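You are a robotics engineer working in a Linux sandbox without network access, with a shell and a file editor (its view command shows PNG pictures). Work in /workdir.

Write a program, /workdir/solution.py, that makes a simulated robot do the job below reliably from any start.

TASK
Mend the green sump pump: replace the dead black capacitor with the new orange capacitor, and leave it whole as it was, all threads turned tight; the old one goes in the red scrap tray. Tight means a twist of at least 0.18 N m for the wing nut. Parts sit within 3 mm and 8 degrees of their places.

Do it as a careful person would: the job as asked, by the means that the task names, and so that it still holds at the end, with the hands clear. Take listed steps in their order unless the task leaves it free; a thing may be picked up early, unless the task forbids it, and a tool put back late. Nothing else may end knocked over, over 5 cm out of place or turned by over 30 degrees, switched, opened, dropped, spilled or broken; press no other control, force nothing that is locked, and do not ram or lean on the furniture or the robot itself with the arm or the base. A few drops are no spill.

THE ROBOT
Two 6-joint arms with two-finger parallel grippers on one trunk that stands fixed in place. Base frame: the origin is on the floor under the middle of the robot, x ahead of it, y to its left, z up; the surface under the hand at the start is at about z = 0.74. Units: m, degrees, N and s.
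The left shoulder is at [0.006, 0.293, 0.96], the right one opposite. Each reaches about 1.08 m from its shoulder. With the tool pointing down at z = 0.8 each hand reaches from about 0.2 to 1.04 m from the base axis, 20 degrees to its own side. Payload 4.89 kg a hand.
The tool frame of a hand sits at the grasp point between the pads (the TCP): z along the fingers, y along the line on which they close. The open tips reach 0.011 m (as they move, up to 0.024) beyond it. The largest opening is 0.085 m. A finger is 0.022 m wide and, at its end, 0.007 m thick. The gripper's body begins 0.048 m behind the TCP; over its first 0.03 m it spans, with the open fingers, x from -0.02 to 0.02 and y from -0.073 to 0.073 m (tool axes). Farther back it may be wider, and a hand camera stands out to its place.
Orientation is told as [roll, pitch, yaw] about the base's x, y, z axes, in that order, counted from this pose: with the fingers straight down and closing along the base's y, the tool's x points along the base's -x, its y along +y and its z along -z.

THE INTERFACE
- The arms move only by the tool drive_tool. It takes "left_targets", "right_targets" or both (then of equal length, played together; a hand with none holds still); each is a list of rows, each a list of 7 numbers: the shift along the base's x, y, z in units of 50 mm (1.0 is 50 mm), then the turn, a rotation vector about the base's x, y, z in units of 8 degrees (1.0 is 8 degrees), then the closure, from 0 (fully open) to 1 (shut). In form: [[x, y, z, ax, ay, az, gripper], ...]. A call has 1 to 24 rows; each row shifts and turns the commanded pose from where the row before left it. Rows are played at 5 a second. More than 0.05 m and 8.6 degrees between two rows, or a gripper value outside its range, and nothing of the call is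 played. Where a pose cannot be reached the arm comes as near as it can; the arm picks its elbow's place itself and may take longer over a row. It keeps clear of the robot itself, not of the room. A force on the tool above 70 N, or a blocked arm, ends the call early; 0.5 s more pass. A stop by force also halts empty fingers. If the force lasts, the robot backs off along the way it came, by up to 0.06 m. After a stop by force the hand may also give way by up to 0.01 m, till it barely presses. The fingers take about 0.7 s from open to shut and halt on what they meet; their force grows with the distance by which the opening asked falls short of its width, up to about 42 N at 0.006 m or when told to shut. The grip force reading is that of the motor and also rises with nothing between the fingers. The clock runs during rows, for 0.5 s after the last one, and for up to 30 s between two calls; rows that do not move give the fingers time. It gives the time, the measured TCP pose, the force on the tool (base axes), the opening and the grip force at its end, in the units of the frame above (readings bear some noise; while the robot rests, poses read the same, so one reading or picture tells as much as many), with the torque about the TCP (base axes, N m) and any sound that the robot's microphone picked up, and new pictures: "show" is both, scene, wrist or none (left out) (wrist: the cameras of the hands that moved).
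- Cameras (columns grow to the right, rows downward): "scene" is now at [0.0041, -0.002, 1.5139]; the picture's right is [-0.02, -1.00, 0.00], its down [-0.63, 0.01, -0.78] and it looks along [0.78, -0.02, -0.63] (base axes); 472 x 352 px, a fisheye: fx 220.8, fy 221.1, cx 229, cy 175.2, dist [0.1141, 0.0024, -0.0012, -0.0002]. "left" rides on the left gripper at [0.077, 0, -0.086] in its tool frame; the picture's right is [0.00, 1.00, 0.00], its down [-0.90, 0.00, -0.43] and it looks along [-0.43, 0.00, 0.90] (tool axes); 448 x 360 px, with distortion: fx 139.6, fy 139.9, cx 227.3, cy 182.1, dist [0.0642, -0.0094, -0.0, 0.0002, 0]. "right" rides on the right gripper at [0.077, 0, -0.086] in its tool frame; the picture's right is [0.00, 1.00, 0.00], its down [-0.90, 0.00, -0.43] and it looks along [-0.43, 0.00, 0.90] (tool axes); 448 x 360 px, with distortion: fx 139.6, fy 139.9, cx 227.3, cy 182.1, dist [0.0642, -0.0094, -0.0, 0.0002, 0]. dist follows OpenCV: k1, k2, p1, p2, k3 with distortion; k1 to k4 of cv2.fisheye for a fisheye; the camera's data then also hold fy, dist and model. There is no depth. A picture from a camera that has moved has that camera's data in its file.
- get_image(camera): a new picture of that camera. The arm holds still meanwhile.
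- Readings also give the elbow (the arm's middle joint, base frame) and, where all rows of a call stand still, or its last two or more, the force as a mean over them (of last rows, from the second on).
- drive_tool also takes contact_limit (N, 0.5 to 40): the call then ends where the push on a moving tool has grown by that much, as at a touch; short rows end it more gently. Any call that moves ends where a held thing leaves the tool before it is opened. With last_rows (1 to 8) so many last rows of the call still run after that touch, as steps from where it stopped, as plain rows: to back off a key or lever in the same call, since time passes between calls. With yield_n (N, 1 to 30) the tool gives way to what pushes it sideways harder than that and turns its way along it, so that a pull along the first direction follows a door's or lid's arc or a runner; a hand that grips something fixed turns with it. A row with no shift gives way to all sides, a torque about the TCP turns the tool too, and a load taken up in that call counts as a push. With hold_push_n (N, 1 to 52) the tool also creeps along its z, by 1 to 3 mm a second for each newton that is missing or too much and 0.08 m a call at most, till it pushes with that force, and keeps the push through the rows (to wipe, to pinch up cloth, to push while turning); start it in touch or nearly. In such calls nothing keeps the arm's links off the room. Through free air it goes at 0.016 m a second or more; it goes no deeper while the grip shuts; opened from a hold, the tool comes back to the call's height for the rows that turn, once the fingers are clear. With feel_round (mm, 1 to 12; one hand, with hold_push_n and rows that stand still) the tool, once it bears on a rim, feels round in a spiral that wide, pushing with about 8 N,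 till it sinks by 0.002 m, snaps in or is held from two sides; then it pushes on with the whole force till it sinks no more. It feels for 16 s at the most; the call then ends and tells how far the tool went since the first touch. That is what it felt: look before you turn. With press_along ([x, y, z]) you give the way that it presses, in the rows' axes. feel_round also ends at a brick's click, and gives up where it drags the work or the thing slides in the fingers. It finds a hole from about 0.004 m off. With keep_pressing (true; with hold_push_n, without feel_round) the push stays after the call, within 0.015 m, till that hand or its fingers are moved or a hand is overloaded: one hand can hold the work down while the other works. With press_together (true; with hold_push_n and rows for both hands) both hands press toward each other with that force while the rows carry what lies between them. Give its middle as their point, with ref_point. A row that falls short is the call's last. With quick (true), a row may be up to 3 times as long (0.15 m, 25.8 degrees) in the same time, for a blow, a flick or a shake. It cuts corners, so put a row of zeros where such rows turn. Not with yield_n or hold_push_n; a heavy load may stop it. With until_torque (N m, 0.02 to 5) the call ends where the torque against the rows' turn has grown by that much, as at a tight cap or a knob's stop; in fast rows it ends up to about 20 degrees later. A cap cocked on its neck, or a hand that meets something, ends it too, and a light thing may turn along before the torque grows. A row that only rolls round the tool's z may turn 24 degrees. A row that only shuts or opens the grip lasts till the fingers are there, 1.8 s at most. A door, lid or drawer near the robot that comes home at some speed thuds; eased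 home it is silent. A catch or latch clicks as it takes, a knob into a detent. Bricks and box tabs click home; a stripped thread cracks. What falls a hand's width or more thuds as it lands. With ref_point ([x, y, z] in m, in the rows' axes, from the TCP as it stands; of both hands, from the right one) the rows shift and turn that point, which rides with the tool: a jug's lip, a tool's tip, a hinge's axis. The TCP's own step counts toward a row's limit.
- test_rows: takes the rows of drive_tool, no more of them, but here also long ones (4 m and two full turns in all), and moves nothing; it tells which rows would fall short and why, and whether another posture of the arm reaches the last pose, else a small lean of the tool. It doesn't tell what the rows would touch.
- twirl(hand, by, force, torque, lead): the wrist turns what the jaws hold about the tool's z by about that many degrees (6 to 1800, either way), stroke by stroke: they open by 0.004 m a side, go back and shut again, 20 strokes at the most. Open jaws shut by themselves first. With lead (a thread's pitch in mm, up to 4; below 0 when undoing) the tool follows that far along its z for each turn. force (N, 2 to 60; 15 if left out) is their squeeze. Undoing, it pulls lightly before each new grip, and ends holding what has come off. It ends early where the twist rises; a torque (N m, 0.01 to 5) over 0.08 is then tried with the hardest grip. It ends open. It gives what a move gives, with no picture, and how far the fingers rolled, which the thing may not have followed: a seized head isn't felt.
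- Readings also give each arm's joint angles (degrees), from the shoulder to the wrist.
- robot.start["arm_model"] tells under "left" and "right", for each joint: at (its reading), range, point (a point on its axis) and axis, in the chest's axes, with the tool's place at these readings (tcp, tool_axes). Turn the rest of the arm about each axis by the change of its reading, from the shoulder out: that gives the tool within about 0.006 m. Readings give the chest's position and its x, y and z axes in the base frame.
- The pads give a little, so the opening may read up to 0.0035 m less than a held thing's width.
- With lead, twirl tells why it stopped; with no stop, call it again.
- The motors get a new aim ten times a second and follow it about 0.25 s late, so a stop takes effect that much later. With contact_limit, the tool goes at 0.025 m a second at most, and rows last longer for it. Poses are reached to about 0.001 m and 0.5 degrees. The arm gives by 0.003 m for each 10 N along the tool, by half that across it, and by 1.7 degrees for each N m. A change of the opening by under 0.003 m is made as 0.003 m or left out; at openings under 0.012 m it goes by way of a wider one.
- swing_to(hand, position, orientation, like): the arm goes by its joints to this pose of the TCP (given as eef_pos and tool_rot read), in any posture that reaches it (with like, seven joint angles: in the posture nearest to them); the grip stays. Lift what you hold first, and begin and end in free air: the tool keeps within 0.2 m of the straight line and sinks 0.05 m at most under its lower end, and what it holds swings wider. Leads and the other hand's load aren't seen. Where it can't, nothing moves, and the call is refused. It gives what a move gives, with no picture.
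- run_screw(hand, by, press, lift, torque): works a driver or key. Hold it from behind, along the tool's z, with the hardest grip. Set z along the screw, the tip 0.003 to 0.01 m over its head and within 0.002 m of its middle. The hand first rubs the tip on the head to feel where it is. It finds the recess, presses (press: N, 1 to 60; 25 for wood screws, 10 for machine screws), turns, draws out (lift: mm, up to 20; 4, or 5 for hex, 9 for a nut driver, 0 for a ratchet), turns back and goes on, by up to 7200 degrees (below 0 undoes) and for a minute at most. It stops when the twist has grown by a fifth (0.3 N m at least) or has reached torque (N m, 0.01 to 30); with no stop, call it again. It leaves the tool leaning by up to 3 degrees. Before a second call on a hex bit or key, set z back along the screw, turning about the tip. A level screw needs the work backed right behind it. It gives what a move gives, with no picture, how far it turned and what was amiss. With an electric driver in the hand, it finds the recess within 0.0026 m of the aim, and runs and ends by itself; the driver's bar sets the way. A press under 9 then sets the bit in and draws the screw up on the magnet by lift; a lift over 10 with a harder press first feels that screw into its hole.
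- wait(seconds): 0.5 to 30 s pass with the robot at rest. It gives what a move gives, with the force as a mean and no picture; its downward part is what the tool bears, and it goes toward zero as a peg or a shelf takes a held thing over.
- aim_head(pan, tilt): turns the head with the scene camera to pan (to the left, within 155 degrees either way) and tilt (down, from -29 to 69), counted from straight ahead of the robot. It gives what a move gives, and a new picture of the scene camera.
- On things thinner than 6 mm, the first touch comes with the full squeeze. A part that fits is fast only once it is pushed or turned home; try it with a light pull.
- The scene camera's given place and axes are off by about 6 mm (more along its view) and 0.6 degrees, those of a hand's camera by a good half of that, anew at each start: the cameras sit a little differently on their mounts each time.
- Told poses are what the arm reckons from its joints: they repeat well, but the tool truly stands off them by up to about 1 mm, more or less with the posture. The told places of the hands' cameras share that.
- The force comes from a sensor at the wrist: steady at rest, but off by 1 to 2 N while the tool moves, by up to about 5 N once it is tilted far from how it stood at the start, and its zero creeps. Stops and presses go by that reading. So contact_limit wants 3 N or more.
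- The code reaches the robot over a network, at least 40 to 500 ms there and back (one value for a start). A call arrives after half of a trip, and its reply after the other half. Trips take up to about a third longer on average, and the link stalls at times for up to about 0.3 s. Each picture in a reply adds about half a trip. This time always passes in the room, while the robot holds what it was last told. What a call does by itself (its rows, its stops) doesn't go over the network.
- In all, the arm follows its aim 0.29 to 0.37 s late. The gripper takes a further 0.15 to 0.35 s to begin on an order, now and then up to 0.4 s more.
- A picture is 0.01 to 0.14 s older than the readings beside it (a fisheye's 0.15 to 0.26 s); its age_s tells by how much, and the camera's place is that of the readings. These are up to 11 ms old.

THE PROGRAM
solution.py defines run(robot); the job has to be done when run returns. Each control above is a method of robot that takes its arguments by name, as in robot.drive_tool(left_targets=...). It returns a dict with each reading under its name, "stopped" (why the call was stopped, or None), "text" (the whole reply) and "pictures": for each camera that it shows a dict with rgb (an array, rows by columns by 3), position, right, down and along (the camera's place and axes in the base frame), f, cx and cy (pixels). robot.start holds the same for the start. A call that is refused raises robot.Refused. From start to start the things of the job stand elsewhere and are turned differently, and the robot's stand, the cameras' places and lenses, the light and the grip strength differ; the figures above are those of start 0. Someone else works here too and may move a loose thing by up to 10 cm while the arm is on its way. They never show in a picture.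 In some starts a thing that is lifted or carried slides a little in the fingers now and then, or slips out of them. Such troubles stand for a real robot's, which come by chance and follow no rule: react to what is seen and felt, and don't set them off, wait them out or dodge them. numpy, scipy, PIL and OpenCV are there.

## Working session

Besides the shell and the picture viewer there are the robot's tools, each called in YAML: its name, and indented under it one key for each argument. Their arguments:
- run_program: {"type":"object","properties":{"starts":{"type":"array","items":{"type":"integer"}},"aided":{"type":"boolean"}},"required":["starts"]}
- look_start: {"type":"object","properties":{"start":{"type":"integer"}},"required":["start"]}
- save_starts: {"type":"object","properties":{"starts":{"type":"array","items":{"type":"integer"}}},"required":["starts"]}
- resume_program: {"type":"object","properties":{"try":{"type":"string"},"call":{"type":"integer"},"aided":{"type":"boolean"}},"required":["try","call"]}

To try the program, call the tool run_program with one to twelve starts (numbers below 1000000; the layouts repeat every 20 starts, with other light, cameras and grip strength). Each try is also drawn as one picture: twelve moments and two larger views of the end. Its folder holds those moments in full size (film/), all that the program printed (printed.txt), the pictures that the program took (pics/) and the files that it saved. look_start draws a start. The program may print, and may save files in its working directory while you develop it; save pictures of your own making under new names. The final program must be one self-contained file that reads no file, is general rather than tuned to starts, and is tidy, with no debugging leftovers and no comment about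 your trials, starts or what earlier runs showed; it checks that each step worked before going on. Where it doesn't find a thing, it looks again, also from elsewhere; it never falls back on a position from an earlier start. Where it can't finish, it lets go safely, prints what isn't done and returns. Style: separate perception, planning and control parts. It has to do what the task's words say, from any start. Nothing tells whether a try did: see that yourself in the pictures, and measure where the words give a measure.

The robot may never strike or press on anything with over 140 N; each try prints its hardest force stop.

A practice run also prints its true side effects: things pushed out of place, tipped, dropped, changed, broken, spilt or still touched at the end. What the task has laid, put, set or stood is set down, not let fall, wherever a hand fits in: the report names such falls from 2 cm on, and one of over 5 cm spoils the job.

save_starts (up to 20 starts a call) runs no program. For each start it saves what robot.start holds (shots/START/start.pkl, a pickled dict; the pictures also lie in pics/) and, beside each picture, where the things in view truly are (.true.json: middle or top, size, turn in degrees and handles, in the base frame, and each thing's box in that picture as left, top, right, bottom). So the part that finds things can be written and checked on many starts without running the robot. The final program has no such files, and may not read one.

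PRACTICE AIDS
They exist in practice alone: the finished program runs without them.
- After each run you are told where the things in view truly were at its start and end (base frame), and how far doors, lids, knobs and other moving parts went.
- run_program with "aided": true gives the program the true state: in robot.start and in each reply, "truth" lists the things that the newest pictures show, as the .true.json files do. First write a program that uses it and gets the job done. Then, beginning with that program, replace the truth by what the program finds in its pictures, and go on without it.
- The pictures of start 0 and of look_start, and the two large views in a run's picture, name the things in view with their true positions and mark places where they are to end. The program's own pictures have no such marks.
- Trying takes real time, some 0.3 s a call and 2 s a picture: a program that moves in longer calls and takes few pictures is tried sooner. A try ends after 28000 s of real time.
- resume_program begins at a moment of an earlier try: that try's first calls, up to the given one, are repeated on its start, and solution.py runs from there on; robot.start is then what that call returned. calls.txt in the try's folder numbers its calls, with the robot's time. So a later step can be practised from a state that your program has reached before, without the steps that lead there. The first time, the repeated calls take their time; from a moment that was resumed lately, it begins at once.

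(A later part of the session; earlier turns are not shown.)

View /workdir/pics/all0.png

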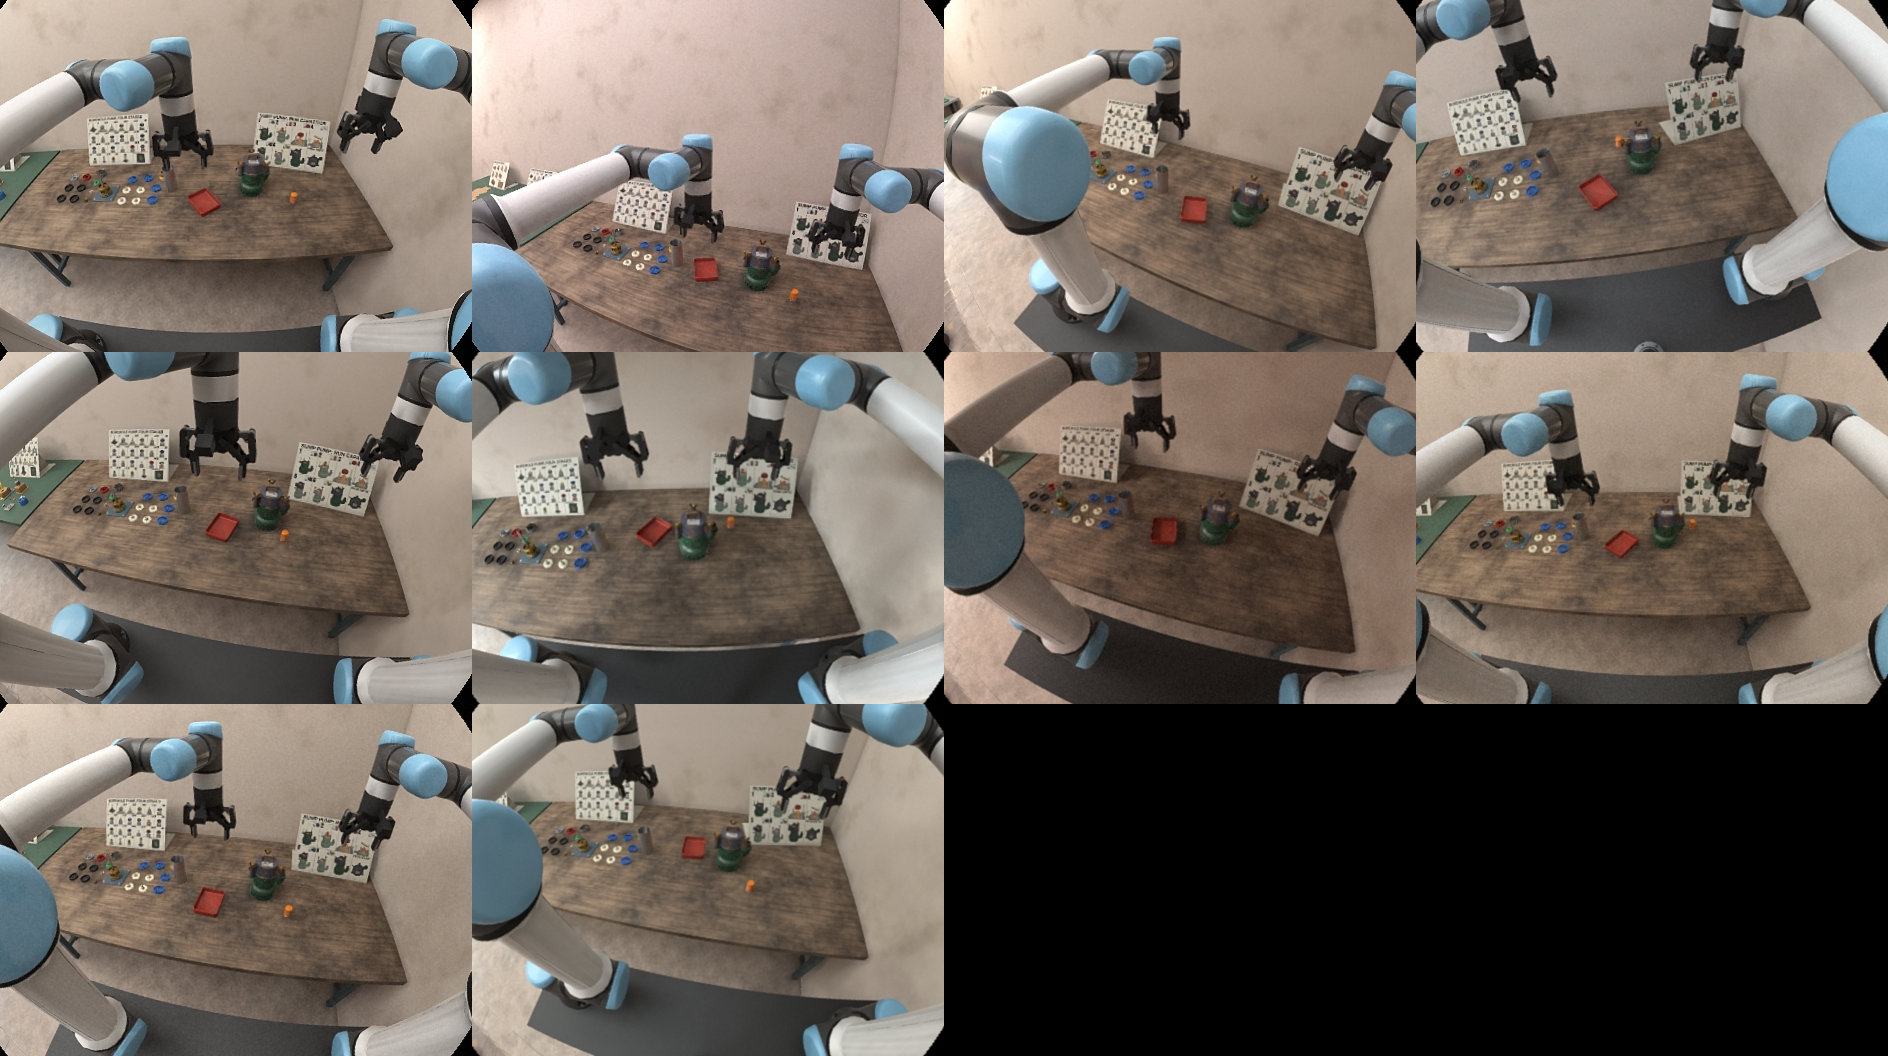

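View /workdir/pics/all1.png

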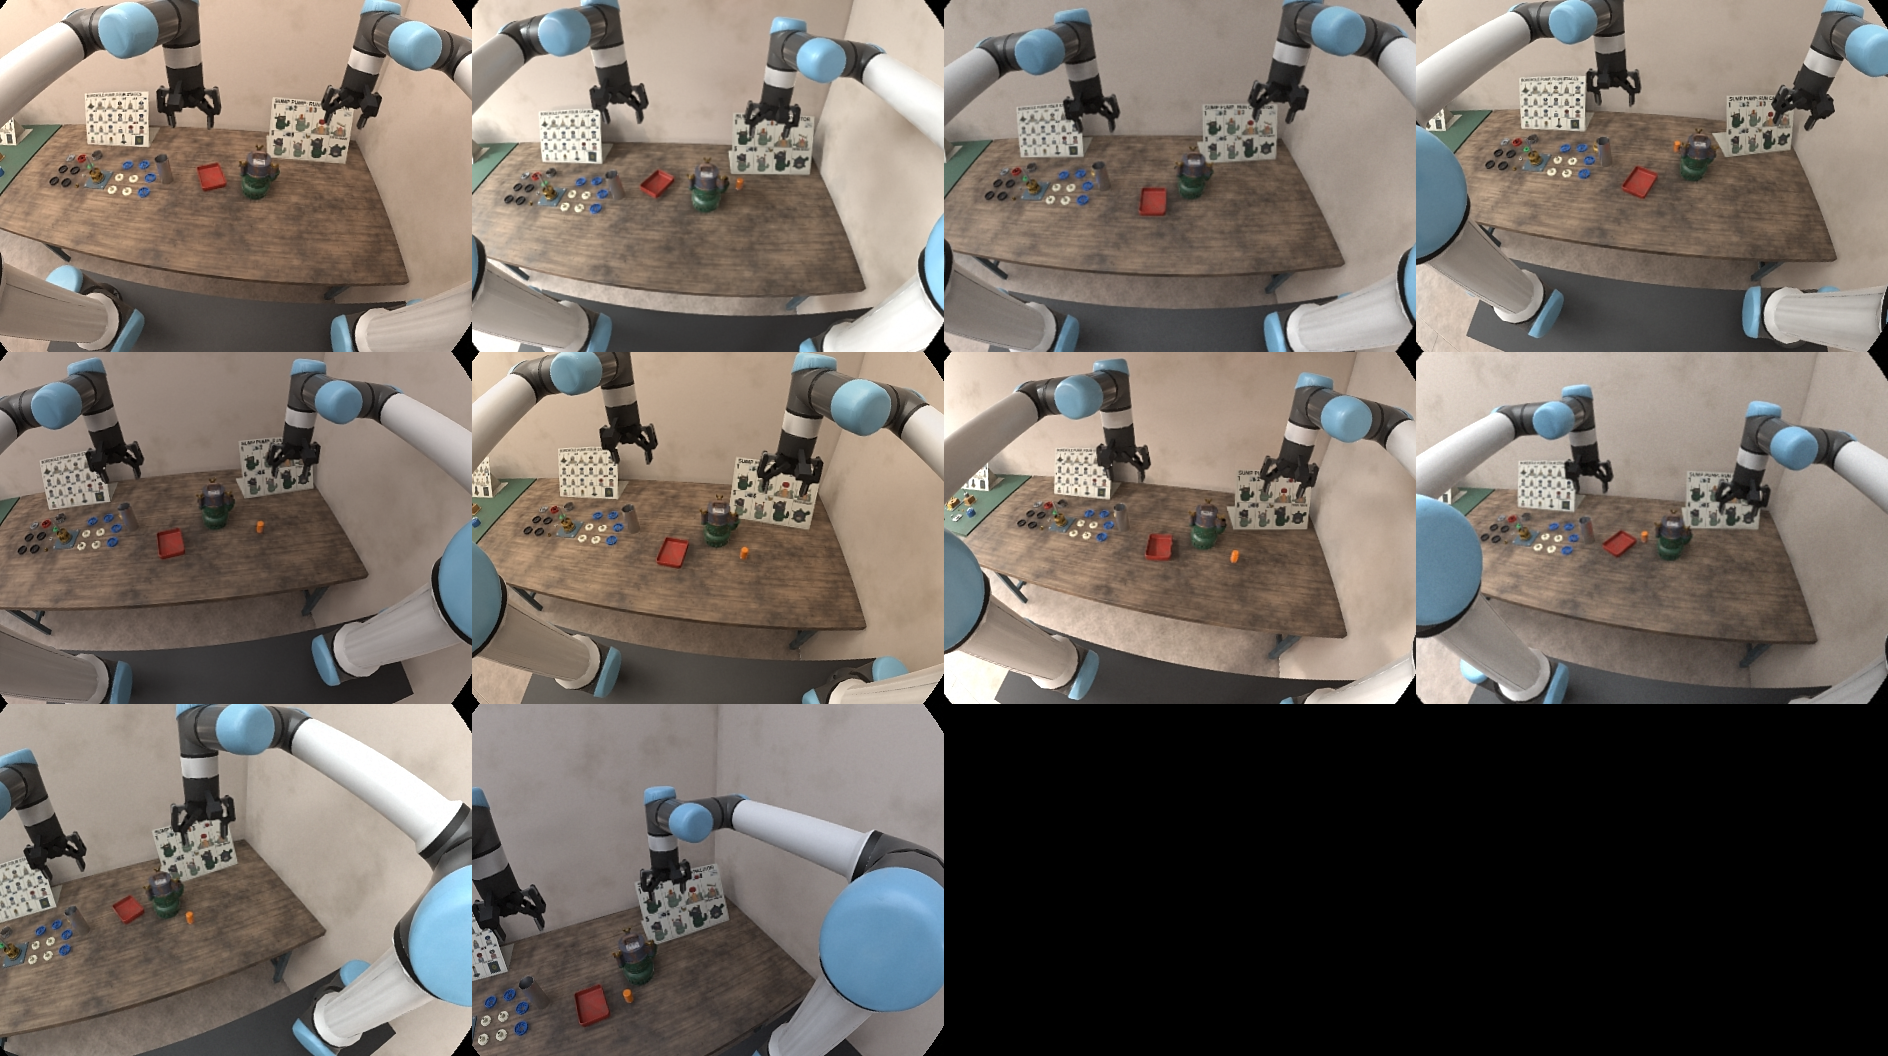

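```bash
mkdir -p /workdir/dev && cd /workdir && cat > dev/base.py <<'E'
import numpy as np, cv2, json, pickle
from scipy.spatial.transform import Rotation as Rot
from PIL import Image
R0 = np.diag([-1.0, 1.0, -1.0])
def rpy2R(rpy): return Rot.from_euler('xyz', rpy, degrees=True).as_matrix() @ R0
def R2rpy(R): return Rot.from_matrix(R @ R0.T).as_euler('xyz', degrees=True)
class Cam:
    def __init__(s, p):
        s.p=np.array(p['position'],float)
        R=np.array([p['right'],p['down'],p['along']],float).T
        u,_,v=np.linalg.svd(R); s.R=u@v
        s.K=np.array([[p['f'],0,p['cx']],[0,p.get('fy',p['f']),p['cy']],[0,0,1.]])
        s.d=np.array(p['dist'],float); s.fish=p['model']=='fisheye'; s.rgb=p.get('rgb')
    def project(s,P):
        P=np.asarray(P,float); Q=((P.reshape(-1,3)-s.p)@s.R)
        if s.fish:
            uv,_=cv2.fisheye.projectPoints(Q.reshape(-1,1,3),np.zeros(3),np.zeros(3),s.K,s.d)
        else:
            uv,_=cv2.projectPoints(Q.reshape(-1,1,3),np.zeros(3),np.zeros(3),s.K,s.d)
        return uv.reshape(P.shape[:-1]+(2,))
    def ray(s,uv):
        uv=np.asarray(uv,float); x=uv.reshape(-1,1,2)
        n=cv2.fisheye.undistortPoints(x,s.K,s.d) if s.fish else cv2.undistortPointsIter(x,s.K,s.d,None,None,(3,50,1e-9))
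        n=np.c_[n.reshape(-1,2),np.ones(len(x))]@s.R.T
        return (n/np.linalg.norm(n,axis=1,keepdims=True)).reshape(uv.shape[:-1]+(3,))
    def onz(s,uv,z):
        r=s.ray(uv); return s.p+r*((z-s.p[2])/r[...,2])[...,None]
def load(path):
    p=json.load(open(path[:-4]+'.json')); p['rgb']=np.array(Image.open(path).convert('RGB')); return Cam(p)
E
cat > dev/xl.py <<'E'
class Arm:
    def __init__(s, robot, hand):
        s.r=robot; s.h=hand; s.last=robot.start; s.g=0.0
        s.sync(robot.start)
    def sync(s,res):
        s.p=np.array(res[s.h+'_eef_pos'],float); s.R=rpy2R(res[s.h+'_tool_rot'])
    def say(s,res,tag=''):
        h=s.h
        print(tag,'t',res['t'],'pos',res[h+'_eef_pos'],'rot',res[h+'_tool_rot'],'F',res[h+'_ft_force'],'T',res[h+'_torque'],'w',res[h+'_width'],'gf',res[h+'_finger_force'],'stop',res['stopped'])
        extra=[l for l in res['text'].split('\n') if not l.startswith(('t:','left_','right_','chest','head'))]
        if extra: print('    ',extra)
    def go(s,p=None,rpy=None,g=None,step=0.04,astep=8,show=None,tail=0,tag='',**kw):
        p=s.p if p is None else np.array(p,float); R=s.R if rpy is None else rpy2R(rpy)
        if g is not None: s.g=g
        d=p-s.p; w=Rot.from_matrix(R@s.R.T).as_rotvec(degrees=True)
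        n=int(max(1,np.ceil(np.linalg.norm(d)/step),np.ceil(np.linalg.norm(w)/astep)))
        rows=[list(map(float,np.r_[d/n/0.05,w/n/8,s.g]))]*n+[[0,0,0,0,0,0,s.g]]*tail
        while rows:
            a={s.h+'_targets':rows[:24]}; rows=rows[24:]
            if show and not rows: a['show']=show
            res=s.r.drive_tool(**a,**kw)
            if res['stopped']: break
        s.p=p; s.R=R
        if res['stopped']: s.sync(res)
        s.last=res; s.say(res,tag)
        return res
    def look(s,cam,target,yaw=None,**kw):
        pass
E
python3 - <<'E'
import sys; sys.path.insert(0,'/workdir/dev')
from base import *
c=load('/workdir/shots/5/pics/000_scene.png')
print(c.onz([[237,161],[321,166]],0.74))
c=load('/workdir/shots/0/pics/000_scene.png')
print(c.onz([[253,167],[323,173]],0.74))
im=Image.open('/workdir/shots/0/pics/000_scene.png').crop((180,100,350,230)).resize((1360,1040),Image.LANCZOS); im.save('/workdir/pics/a.png')
E
```

```text
[[ 0.83753847 -0.05659983  0.74      ]
 [ 0.79559161 -0.49536408  0.74      ]]
[[ 1.02775184 -0.16466594  0.74      ]
 [ 0.96338641 -0.57410403  0.74      ]]
```

View /workdir/pics/a.png

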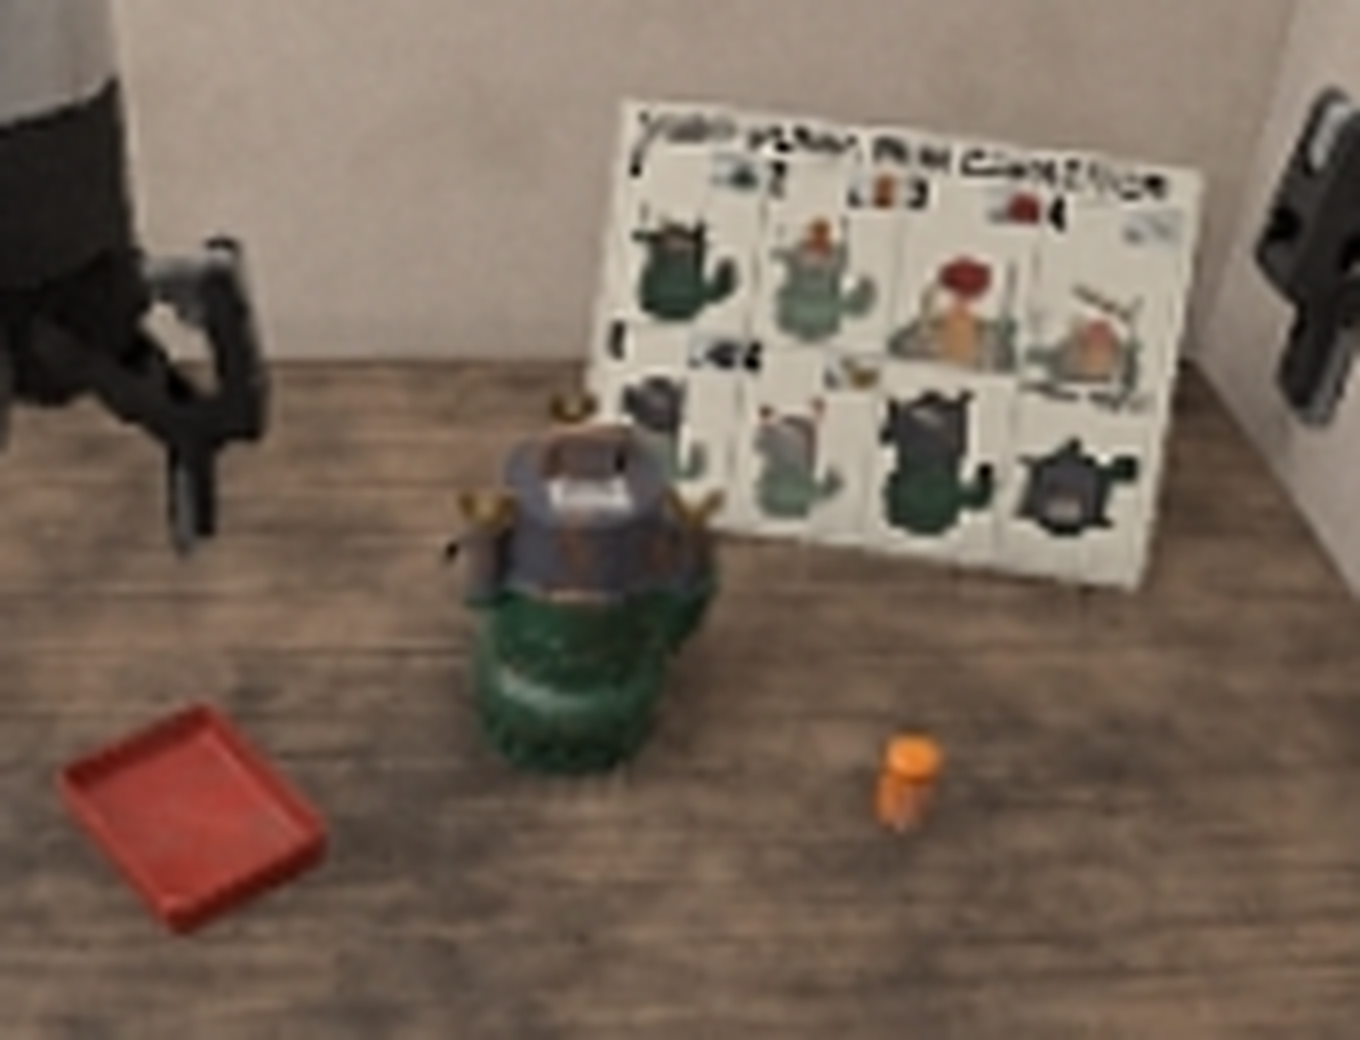

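```bash
cd /workdir && cat > dev/e1.py <<'E'
def run(robot):
    a=Arm(robot,'right')
    for t in robot.start.get('truth',[]): print(t)
    a.go([0.55,-0.28,1.1],[0,-40,0])
    a.go([0.72,-0.28,0.98],[0,-40,-5],show='both',tail=2)
    a.go([0.79,-0.38,0.93],[0,-40,-5],show='wrist',tail=2)
    a.go([0.80,-0.28,0.93],[0,-40,-5],show='wrist',tail=2)
    a.go([0.81,-0.18,0.93],[0,-40,-5],show='wrist',tail=2)
    a.go([0.81,-0.18,1.02],[0,-40,-5],show='wrist',tail=2)
    a.go([0.80,-0.28,1.02],[0,-40,-5],show='wrist',tail=2)
    a.go([0.79,-0.38,1.02],[0,-40,-5],show='wrist',tail=2)
    a.go([0.6,-0.28,1.1],[0,0,0])
    a.go([0.605,0.02,1.05],[0,0,0],show='both',tail=2)
    a.go([0.65,0.02,1.0],[0,0,0],show='wrist',tail=2)
    a.go([0.605,0.02,1.0],[0,0,90],show='wrist',tail=2)
    a.go([0.605,0.02,1.0],[0,0,-90],show='wrist',tail=2)
    a.go([0.55,0.02,1.0],[0,0,0],show='wrist',tail=2)
    a.go([0.50,0.02,0.95],[0,-30,0],show='wrist',tail=2)
    a.go([0.50,0.02,1.1],[0,0,0])
    a.go([0.728,-0.2,1.1],[0,0,0])
    a.go([0.728,-0.149,0.84],[0,0,0],show='wrist',tail=2)
    a.go([0.728,-0.149,0.84],[0,0,90],show='wrist',tail=2)
    a.go([0.728,-0.149,1.1],[0,0,0])
E
cat dev/base.py dev/xl.py dev/e1.py > solution.py
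```

```text
(no output)
```

run_program:
  starts: [5]
  aided: true

```text
start 5: the program ran to its end; ended at 57 s after 21 calls; force stops 0; side effects: none; picture: runs/003_start5/film.png
truly, at the start (base frame, m): new orange capacitor middle [0.728, -0.149, 0.767], turned 16.0 degrees; sump pump cover middle [0.607, 0.02, 0.918], turned -90.0 degrees; wing nut middle [0.663, 0.02, 0.93], turned -90.0 degrees; wing nut middle [0.561, 0.079, 0.93], turned -90.0 degrees; wing nut middle [0.561, -0.039, 0.93], turned -90.0 degrees; red scrap tray top [0.689, 0.204, 0.744], turned -125.0 degrees
truly, at the end (base frame, m): new orange capacitor middle [0.728, -0.149, 0.767], turned 16.0 degrees; sump pump cover middle [0.607, 0.02, 0.918], turned -90.0 degrees; wing nut middle [0.663, 0.02, 0.93], turned -90.0 degrees; wing nut middle [0.561, 0.079, 0.93], turned -90.0 degrees; wing nut middle [0.561, -0.039, 0.93], turned -90.0 degrees; red scrap tray top [0.689, 0.204, 0.744], turned -125.0 degrees; leaflet middle [0.896, -0.271, 0.873], turned -96.0 degrees; green sump pump middle [0.603, 0.008, 0.836], turned -90.0 degrees
2] w 0.0853 gf 0.0 stop None
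     ["right joints allow a turn about the tool's z of: [170.0, -170.0]"]
 t 19.9 pos [0.5993, -0.2797, 1.1] rot [-0.3, -0.3, -0.1] F [0.4, 0.0, -0.2] T [0.01, 0.05, 0.01] w 0.0853 gf 0.1 stop None
     ["right joints allow a turn about the tool's z of: [170.0, -170.0]"]
 t 22.8 pos [0.6051, 0.0205, 1.0489] rot [-0.2, -0.2, -0.1] F [-0.2, 0.1, 0.1] T [0.0, -0.04, 0.02] w 0.0853 gf 0.0 stop None
     ["right joints allow a turn about the tool's z of: [140.0, -200.0]"]
 t 24.9 pos [0.6494, 0.0202, 0.9995] rot [-0.2, -0.2, -0.1] F [-0.1, 0.2, 0.3] T [-0.01, -0.03, 0.01] w 0.0853 gf 0.1 stop None
     ["right joints allow a turn about the tool's z of: [140.0, -200.0]"]
 t 28.8 pos [0.6042, 0.0202, 0.9997] rot [0.1, -0.2, 89.9] F [0.5, 0.1, -0.1] T [0.01, 0.07, 0.01] w 0.0853 gf 0.0 stop None
     ["right joints allow a turn about the tool's z of: [230.0, -110.0]"]
 t 35.8 pos [0.6045, 0.0202, 0.9997] rot [-0.1, 0.0, -90.2] F [0.1, -0.4, 0.1] T [0.07, 0.03, 0.01] w 0.0853 gf 0.1 stop None
     ["right joints allow a turn about the tool's z of: [50.0, -290.0]"]
 t 39.7 pos [0.5493, 0.0201, 0.9996] rot [0.2, 0.0, -0.1] F [0.3, -0.1, 0.0] T [0.04, 0.02, -0.01] w 0.0853 gf 0.1 stop None
     ["right joints allow a turn about the tool's z of: [140.0, -200.0]"]
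 t 41.9 pos [0.4989, 0.0202, 0.9498] rot [-0.1, -29.9, 0.0] F [-0.2, 2.2, -0.4] T [-0.24, -0.1, -0.18] w 0.0853 gf 0.1 stop None
     ["right joints allow a turn about the tool's z of: [140.0, -210.0]"]
 t 43.8 pos [0.4986, 0.0206, 1.1001] rot [-0.1, -0.2, 0.0] F [0.4, 0.3, -0.7] T [-0.04, 0.04, 0.0] w 0.0853 gf 0.0 stop None
     ["right joints allow a turn about the tool's z of: [140.0, -200.0]"]
 t 46.5 pos [0.7271, -0.2003, 1.0996] rot [-0.1, 0.0, 0.0] F [-0.2, 0.3, -0.2] T [-0.04, -0.04, 0.02] w 0.0853 gf 0.1 stop None
     ["right joints allow a turn about the tool's z of: [160.0, -180.0]"]
 t 49.2 pos [0.7269, -0.1487, 0.8401] rot [-0.1, -0.1, 0.0] F [0.4, 0.1, 0.2] T [-0.02, 0.04, 0.02] w 0.0853 gf 0.0 stop None
     ["right joints allow a turn about the tool's z of: [160.0, -180.0]"]
 t 53.1 pos [0.7269, -0.1486, 0.84] rot [0.0, -0.1, 89.8] F [0.2, -0.2, 0.1] T [0.04, 0.02, 0.02] w 0.0853 gf 0.0 stop None
     ["right joints allow a turn about the tool's z of: [250.0, -90.0]"]
 t 56.6 pos [0.7266, -0.1487, 1.0998] rot [0.1, 0.1, -0.2] F [0.4, -0.3, -0.5] T [0.03, 0.09, 0.0] w 0.0853 gf 0.0 stop None
     ["right joints allow a turn about the tool's z of: [160.0, -180.0]"]
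```

```bash
cd /workdir && ls runs/003_start5 runs/003_start5/pics runs/003_start5/film; head -c 2500 runs/003_start5/printed.txt; cat runs/003_start5/calls.txt | head -5 | cut -c1-400
cat > dev/mont.py <<'E'
import sys
from PIL import Image
def mont(out,files,cols,scale,crop=None):
    ims=[Image.open(f).convert('RGB') for f in files]
    if crop: ims=[i.crop(crop) for i in ims]
    ims=[i.resize((int(i.width*scale),int(i.height*scale)),Image.LANCZOS) for i in ims]
    w=max(i.width for i in ims);h=max(i.height for i in ims)
    W=Image.new('RGB',(w*cols,h*((len(ims)+cols-1)//cols)))
    for k,i in enumerate(ims): W.paste(i,(w*(k%cols),h*(k//cols)))
    W.save(out)
if __name__=='__main__':
    crop=None if sys.argv[4]=='-' else tuple(map(int,sys.argv[4].split(',')))
    mont(sys.argv[1],sys.argv[5:],int(sys.argv[2]),float(sys.argv[3]),crop)
E
```

```text
runs/003_start5:
calls.txt
film
film.png
pics
printed.txt
solution.py

runs/003_start5/film:
00_0s.png
01_5s.png
02_11s.png
03_18s.png
04_23s.png
05_29s.png
06_29s.png
07_35s.png
08_40s.png
09_46s.png
10_53s.png
11_57s.png

runs/003_start5/pics:
000_left.json
000_left.png
000_right.json
000_right.png
000_scene.json
000_scene.png
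002_right.json
002_right.png
002_scene.json
002_scene.png
003_right.json
003_right.png
004_right.json
004_right.png
005_right.json
005_right.png
007_right.json
007_right.png
008_right.json
008_right.png
009_right.json
009_right.png
012_right.json
012_right.png
012_scene.json
012_scene.png
013_right.json
013_right.png
014_right.json
014_right.png
018_right.json
018_right.png
019_right.json
019_right.png
021_right.json
021_right.png
025_right.json
025_right.png
026_right.json
026_right.png
{'name': 'new orange capacitor', 'centre': [0.728, -0.149, 0.767], 'size': [0.03, 0.03, 0.055], 'yaw': 16.0, 'tilt': 0, 'foot_top_z': [0.74, 0.795]}
{'name': 'sump pump cover', 'centre': [0.607, 0.02, 0.918], 'size': [0.137, 0.132, 0.092], 'yaw': -90.0, 'tilt': 0, 'foot_top_z': [0.872, 0.964], 'handles': [[0.595, 0.02, 0.956]]}
{'name': 'wing nut', 'centre': [0.663, 0.02, 0.93], 'size': [0.032, 0.015, 0.02], 'yaw': -90.0, 'tilt': 0, 'foot_top_z': [0.92, 0.94]}
{'name': 'wing nut', 'centre': [0.561, 0.079, 0.93], 'size': [0.032, 0.015, 0.02], 'yaw': -90.0, 'tilt': 0, 'foot_top_z': [0.92, 0.94]}
{'name': 'wing nut', 'centre': [0.561, -0.039, 0.93], 'size': [0.032, 0.015, 0.02], 'yaw': -90.0, 'tilt': 0, 'foot_top_z': [0.92, 0.94]}
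{'name': 'red scrap tray', 'top': [0.689, 0.204, 0.744], 'size': [0.104, 0.134], 'yaw': -125.0}
 t 2.0 pos [0.5504, -0.2802, 1.1002] rot [0.1, -40.0, -0.2] F [-1.1, 3.5, -0.5] T [-0.35, -0.23, -0.34] w 0.0853 gf 0.0 stop None
     ["right joints allow a turn about the tool's z of: [170.0, -170.0]"]
 t 4.5 pos [0.7204, -0.28, 0.9801] rot [0.0, -40.2, -5.0] F [-0.9, 3.2, -0.7] T [-0.32, -0.25, -0.32] w 0.0853 gf 0.0 stop None
     ["right joints allow a turn about the tool's z of: [170.0, -180.0]"]
 t 7.0 pos [0.7899, -0.3799, 0.9302] rot [0.0, -40.2, -5.0] F [-0.6, 3.4, -0.7] T [-0.33, -0.18, -0.33] w 0.0853 gf 0.0 stop None
     ["right joints allow a turn about the tool's z of: [170.0, -170.0]"]
 t 9.0 pos [0.8001, -0.2801, 0.9303] rot [0.0, -40.2, -4.9] F [-0.9, 2.7, -1.0] T [-0.28, -0.27, -0.26] w 0.0853 gf 0.0 stop None
     ["right joints allow a turn about the tool's z of: [170.0, -180.0]"]
 t 11.1 pos [0.8095, -0.1799, 0.9304] rot [0.0, -40.2, -5.0] F [-0.7, 2.7, -0.9] T [-0.27, -0.23, -0.28] w 0.0853 gf 0.1 stop None
     ["right joints allow a turn about the tool's z of: [160.0, -180.0]"]
 t 13.2 pos [0.8097, -0.1799, 1.0205] rot [0.0, -40.2, -5.0] F [-0.9, 3.0, -1.6] T [-0.29, -0.31, -0.32] w 0.0853 gf 0.2 stop None
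     ["right joints allow a turn about the tool's z of: [160.0, -180.0]"]
 t 15.4 pos [0.7995, -0.28, 1.0201] rot [0.0, -40.2, -5.0] F [-0.6, 3.7, -1.2] T [-0.35, -0.23, -0.37] w 0.0853 gf 0.1 stop None
     ["right joints allow a turn about the tool's z of: [170.0, -180.0]"]
 t 17.5 pos [0.7901, -0.38, 1.0203] rot [0.0, -40.2, -5.0] F [-0.5, 3.2, -1.1] T [-0.31, -0.23, -0.32] w 0.0853 gf 0.0 stop None
     ["right joints allow a turn about the tool's z of: [170.0, -170.0]"]
 t 19.9 pos [0.5993, -0.2797, 1.1] r1 2.0 s drive_tool
2 4.5 s drive_tool
3 7.0 s drive_tool
4 9.0 s drive_tool
5 11.1 s drive_tool
```

View /workdir/runs/003_start5/film.png

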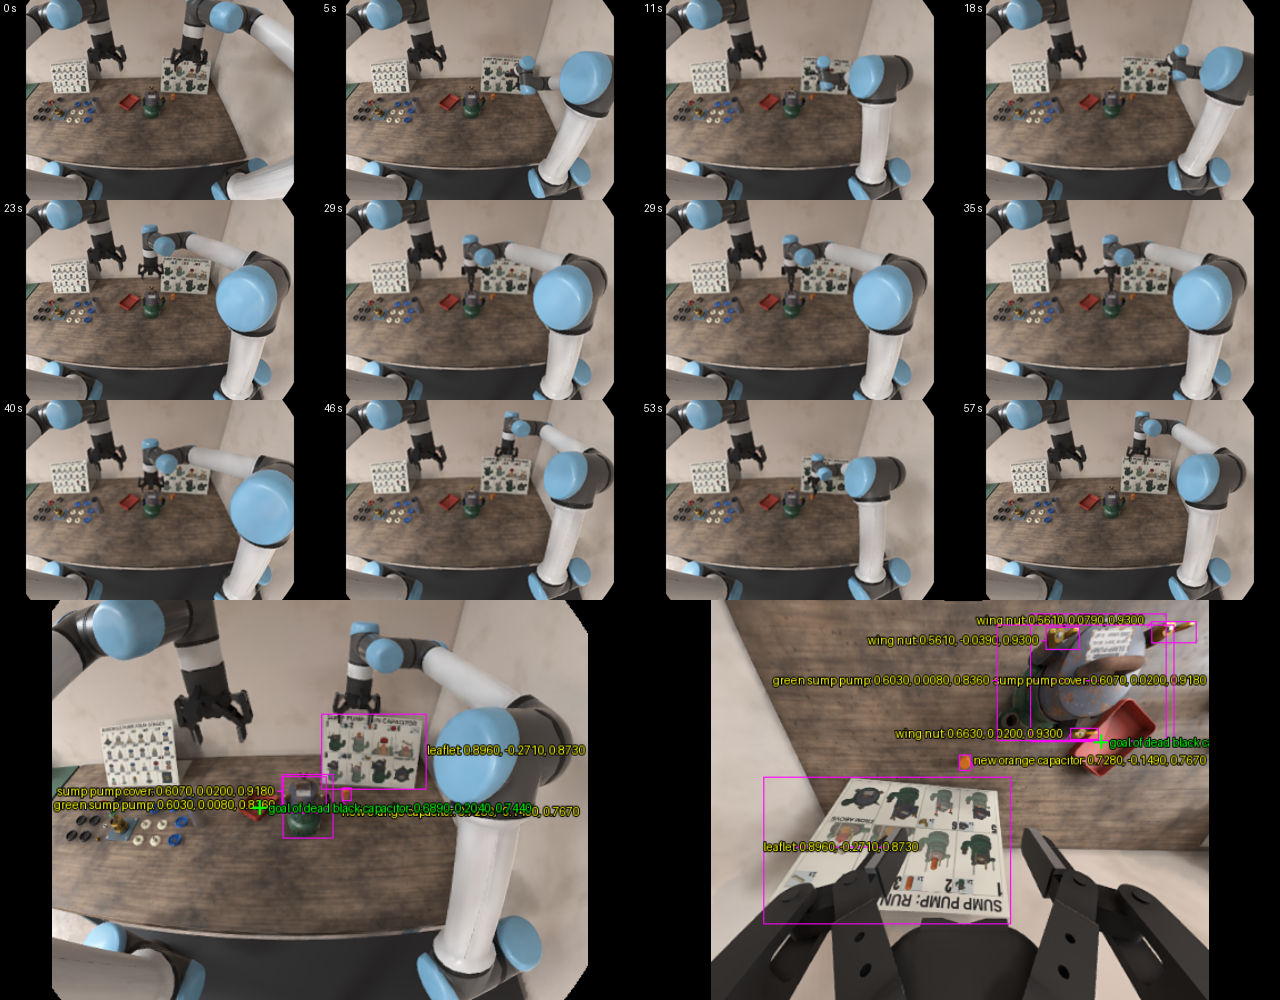

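```bash
cd /workdir && python3 - <<'E'
from PIL import Image
import sys; sys.path.insert(0,'dev')
P='runs/003_start5/pics/'
ims=[Image.open(P+f'{n:03d}_right.png').rotate(180).resize((896,720),Image.LANCZOS) for n in (5,4,3,7,8,9)]
W=Image.new('RGB',(896*3,720*2))
for k,i in enumerate(ims): W.paste(i,(896*(k%3),720*(k//3)))
W.save('pics/a.png')
E
python3 dev/mont.py pics/b.png 3 1.6 - runs/003_start5/pics/0{12,13,14,18,19,21}_right.png
```

```text
(no output)
```

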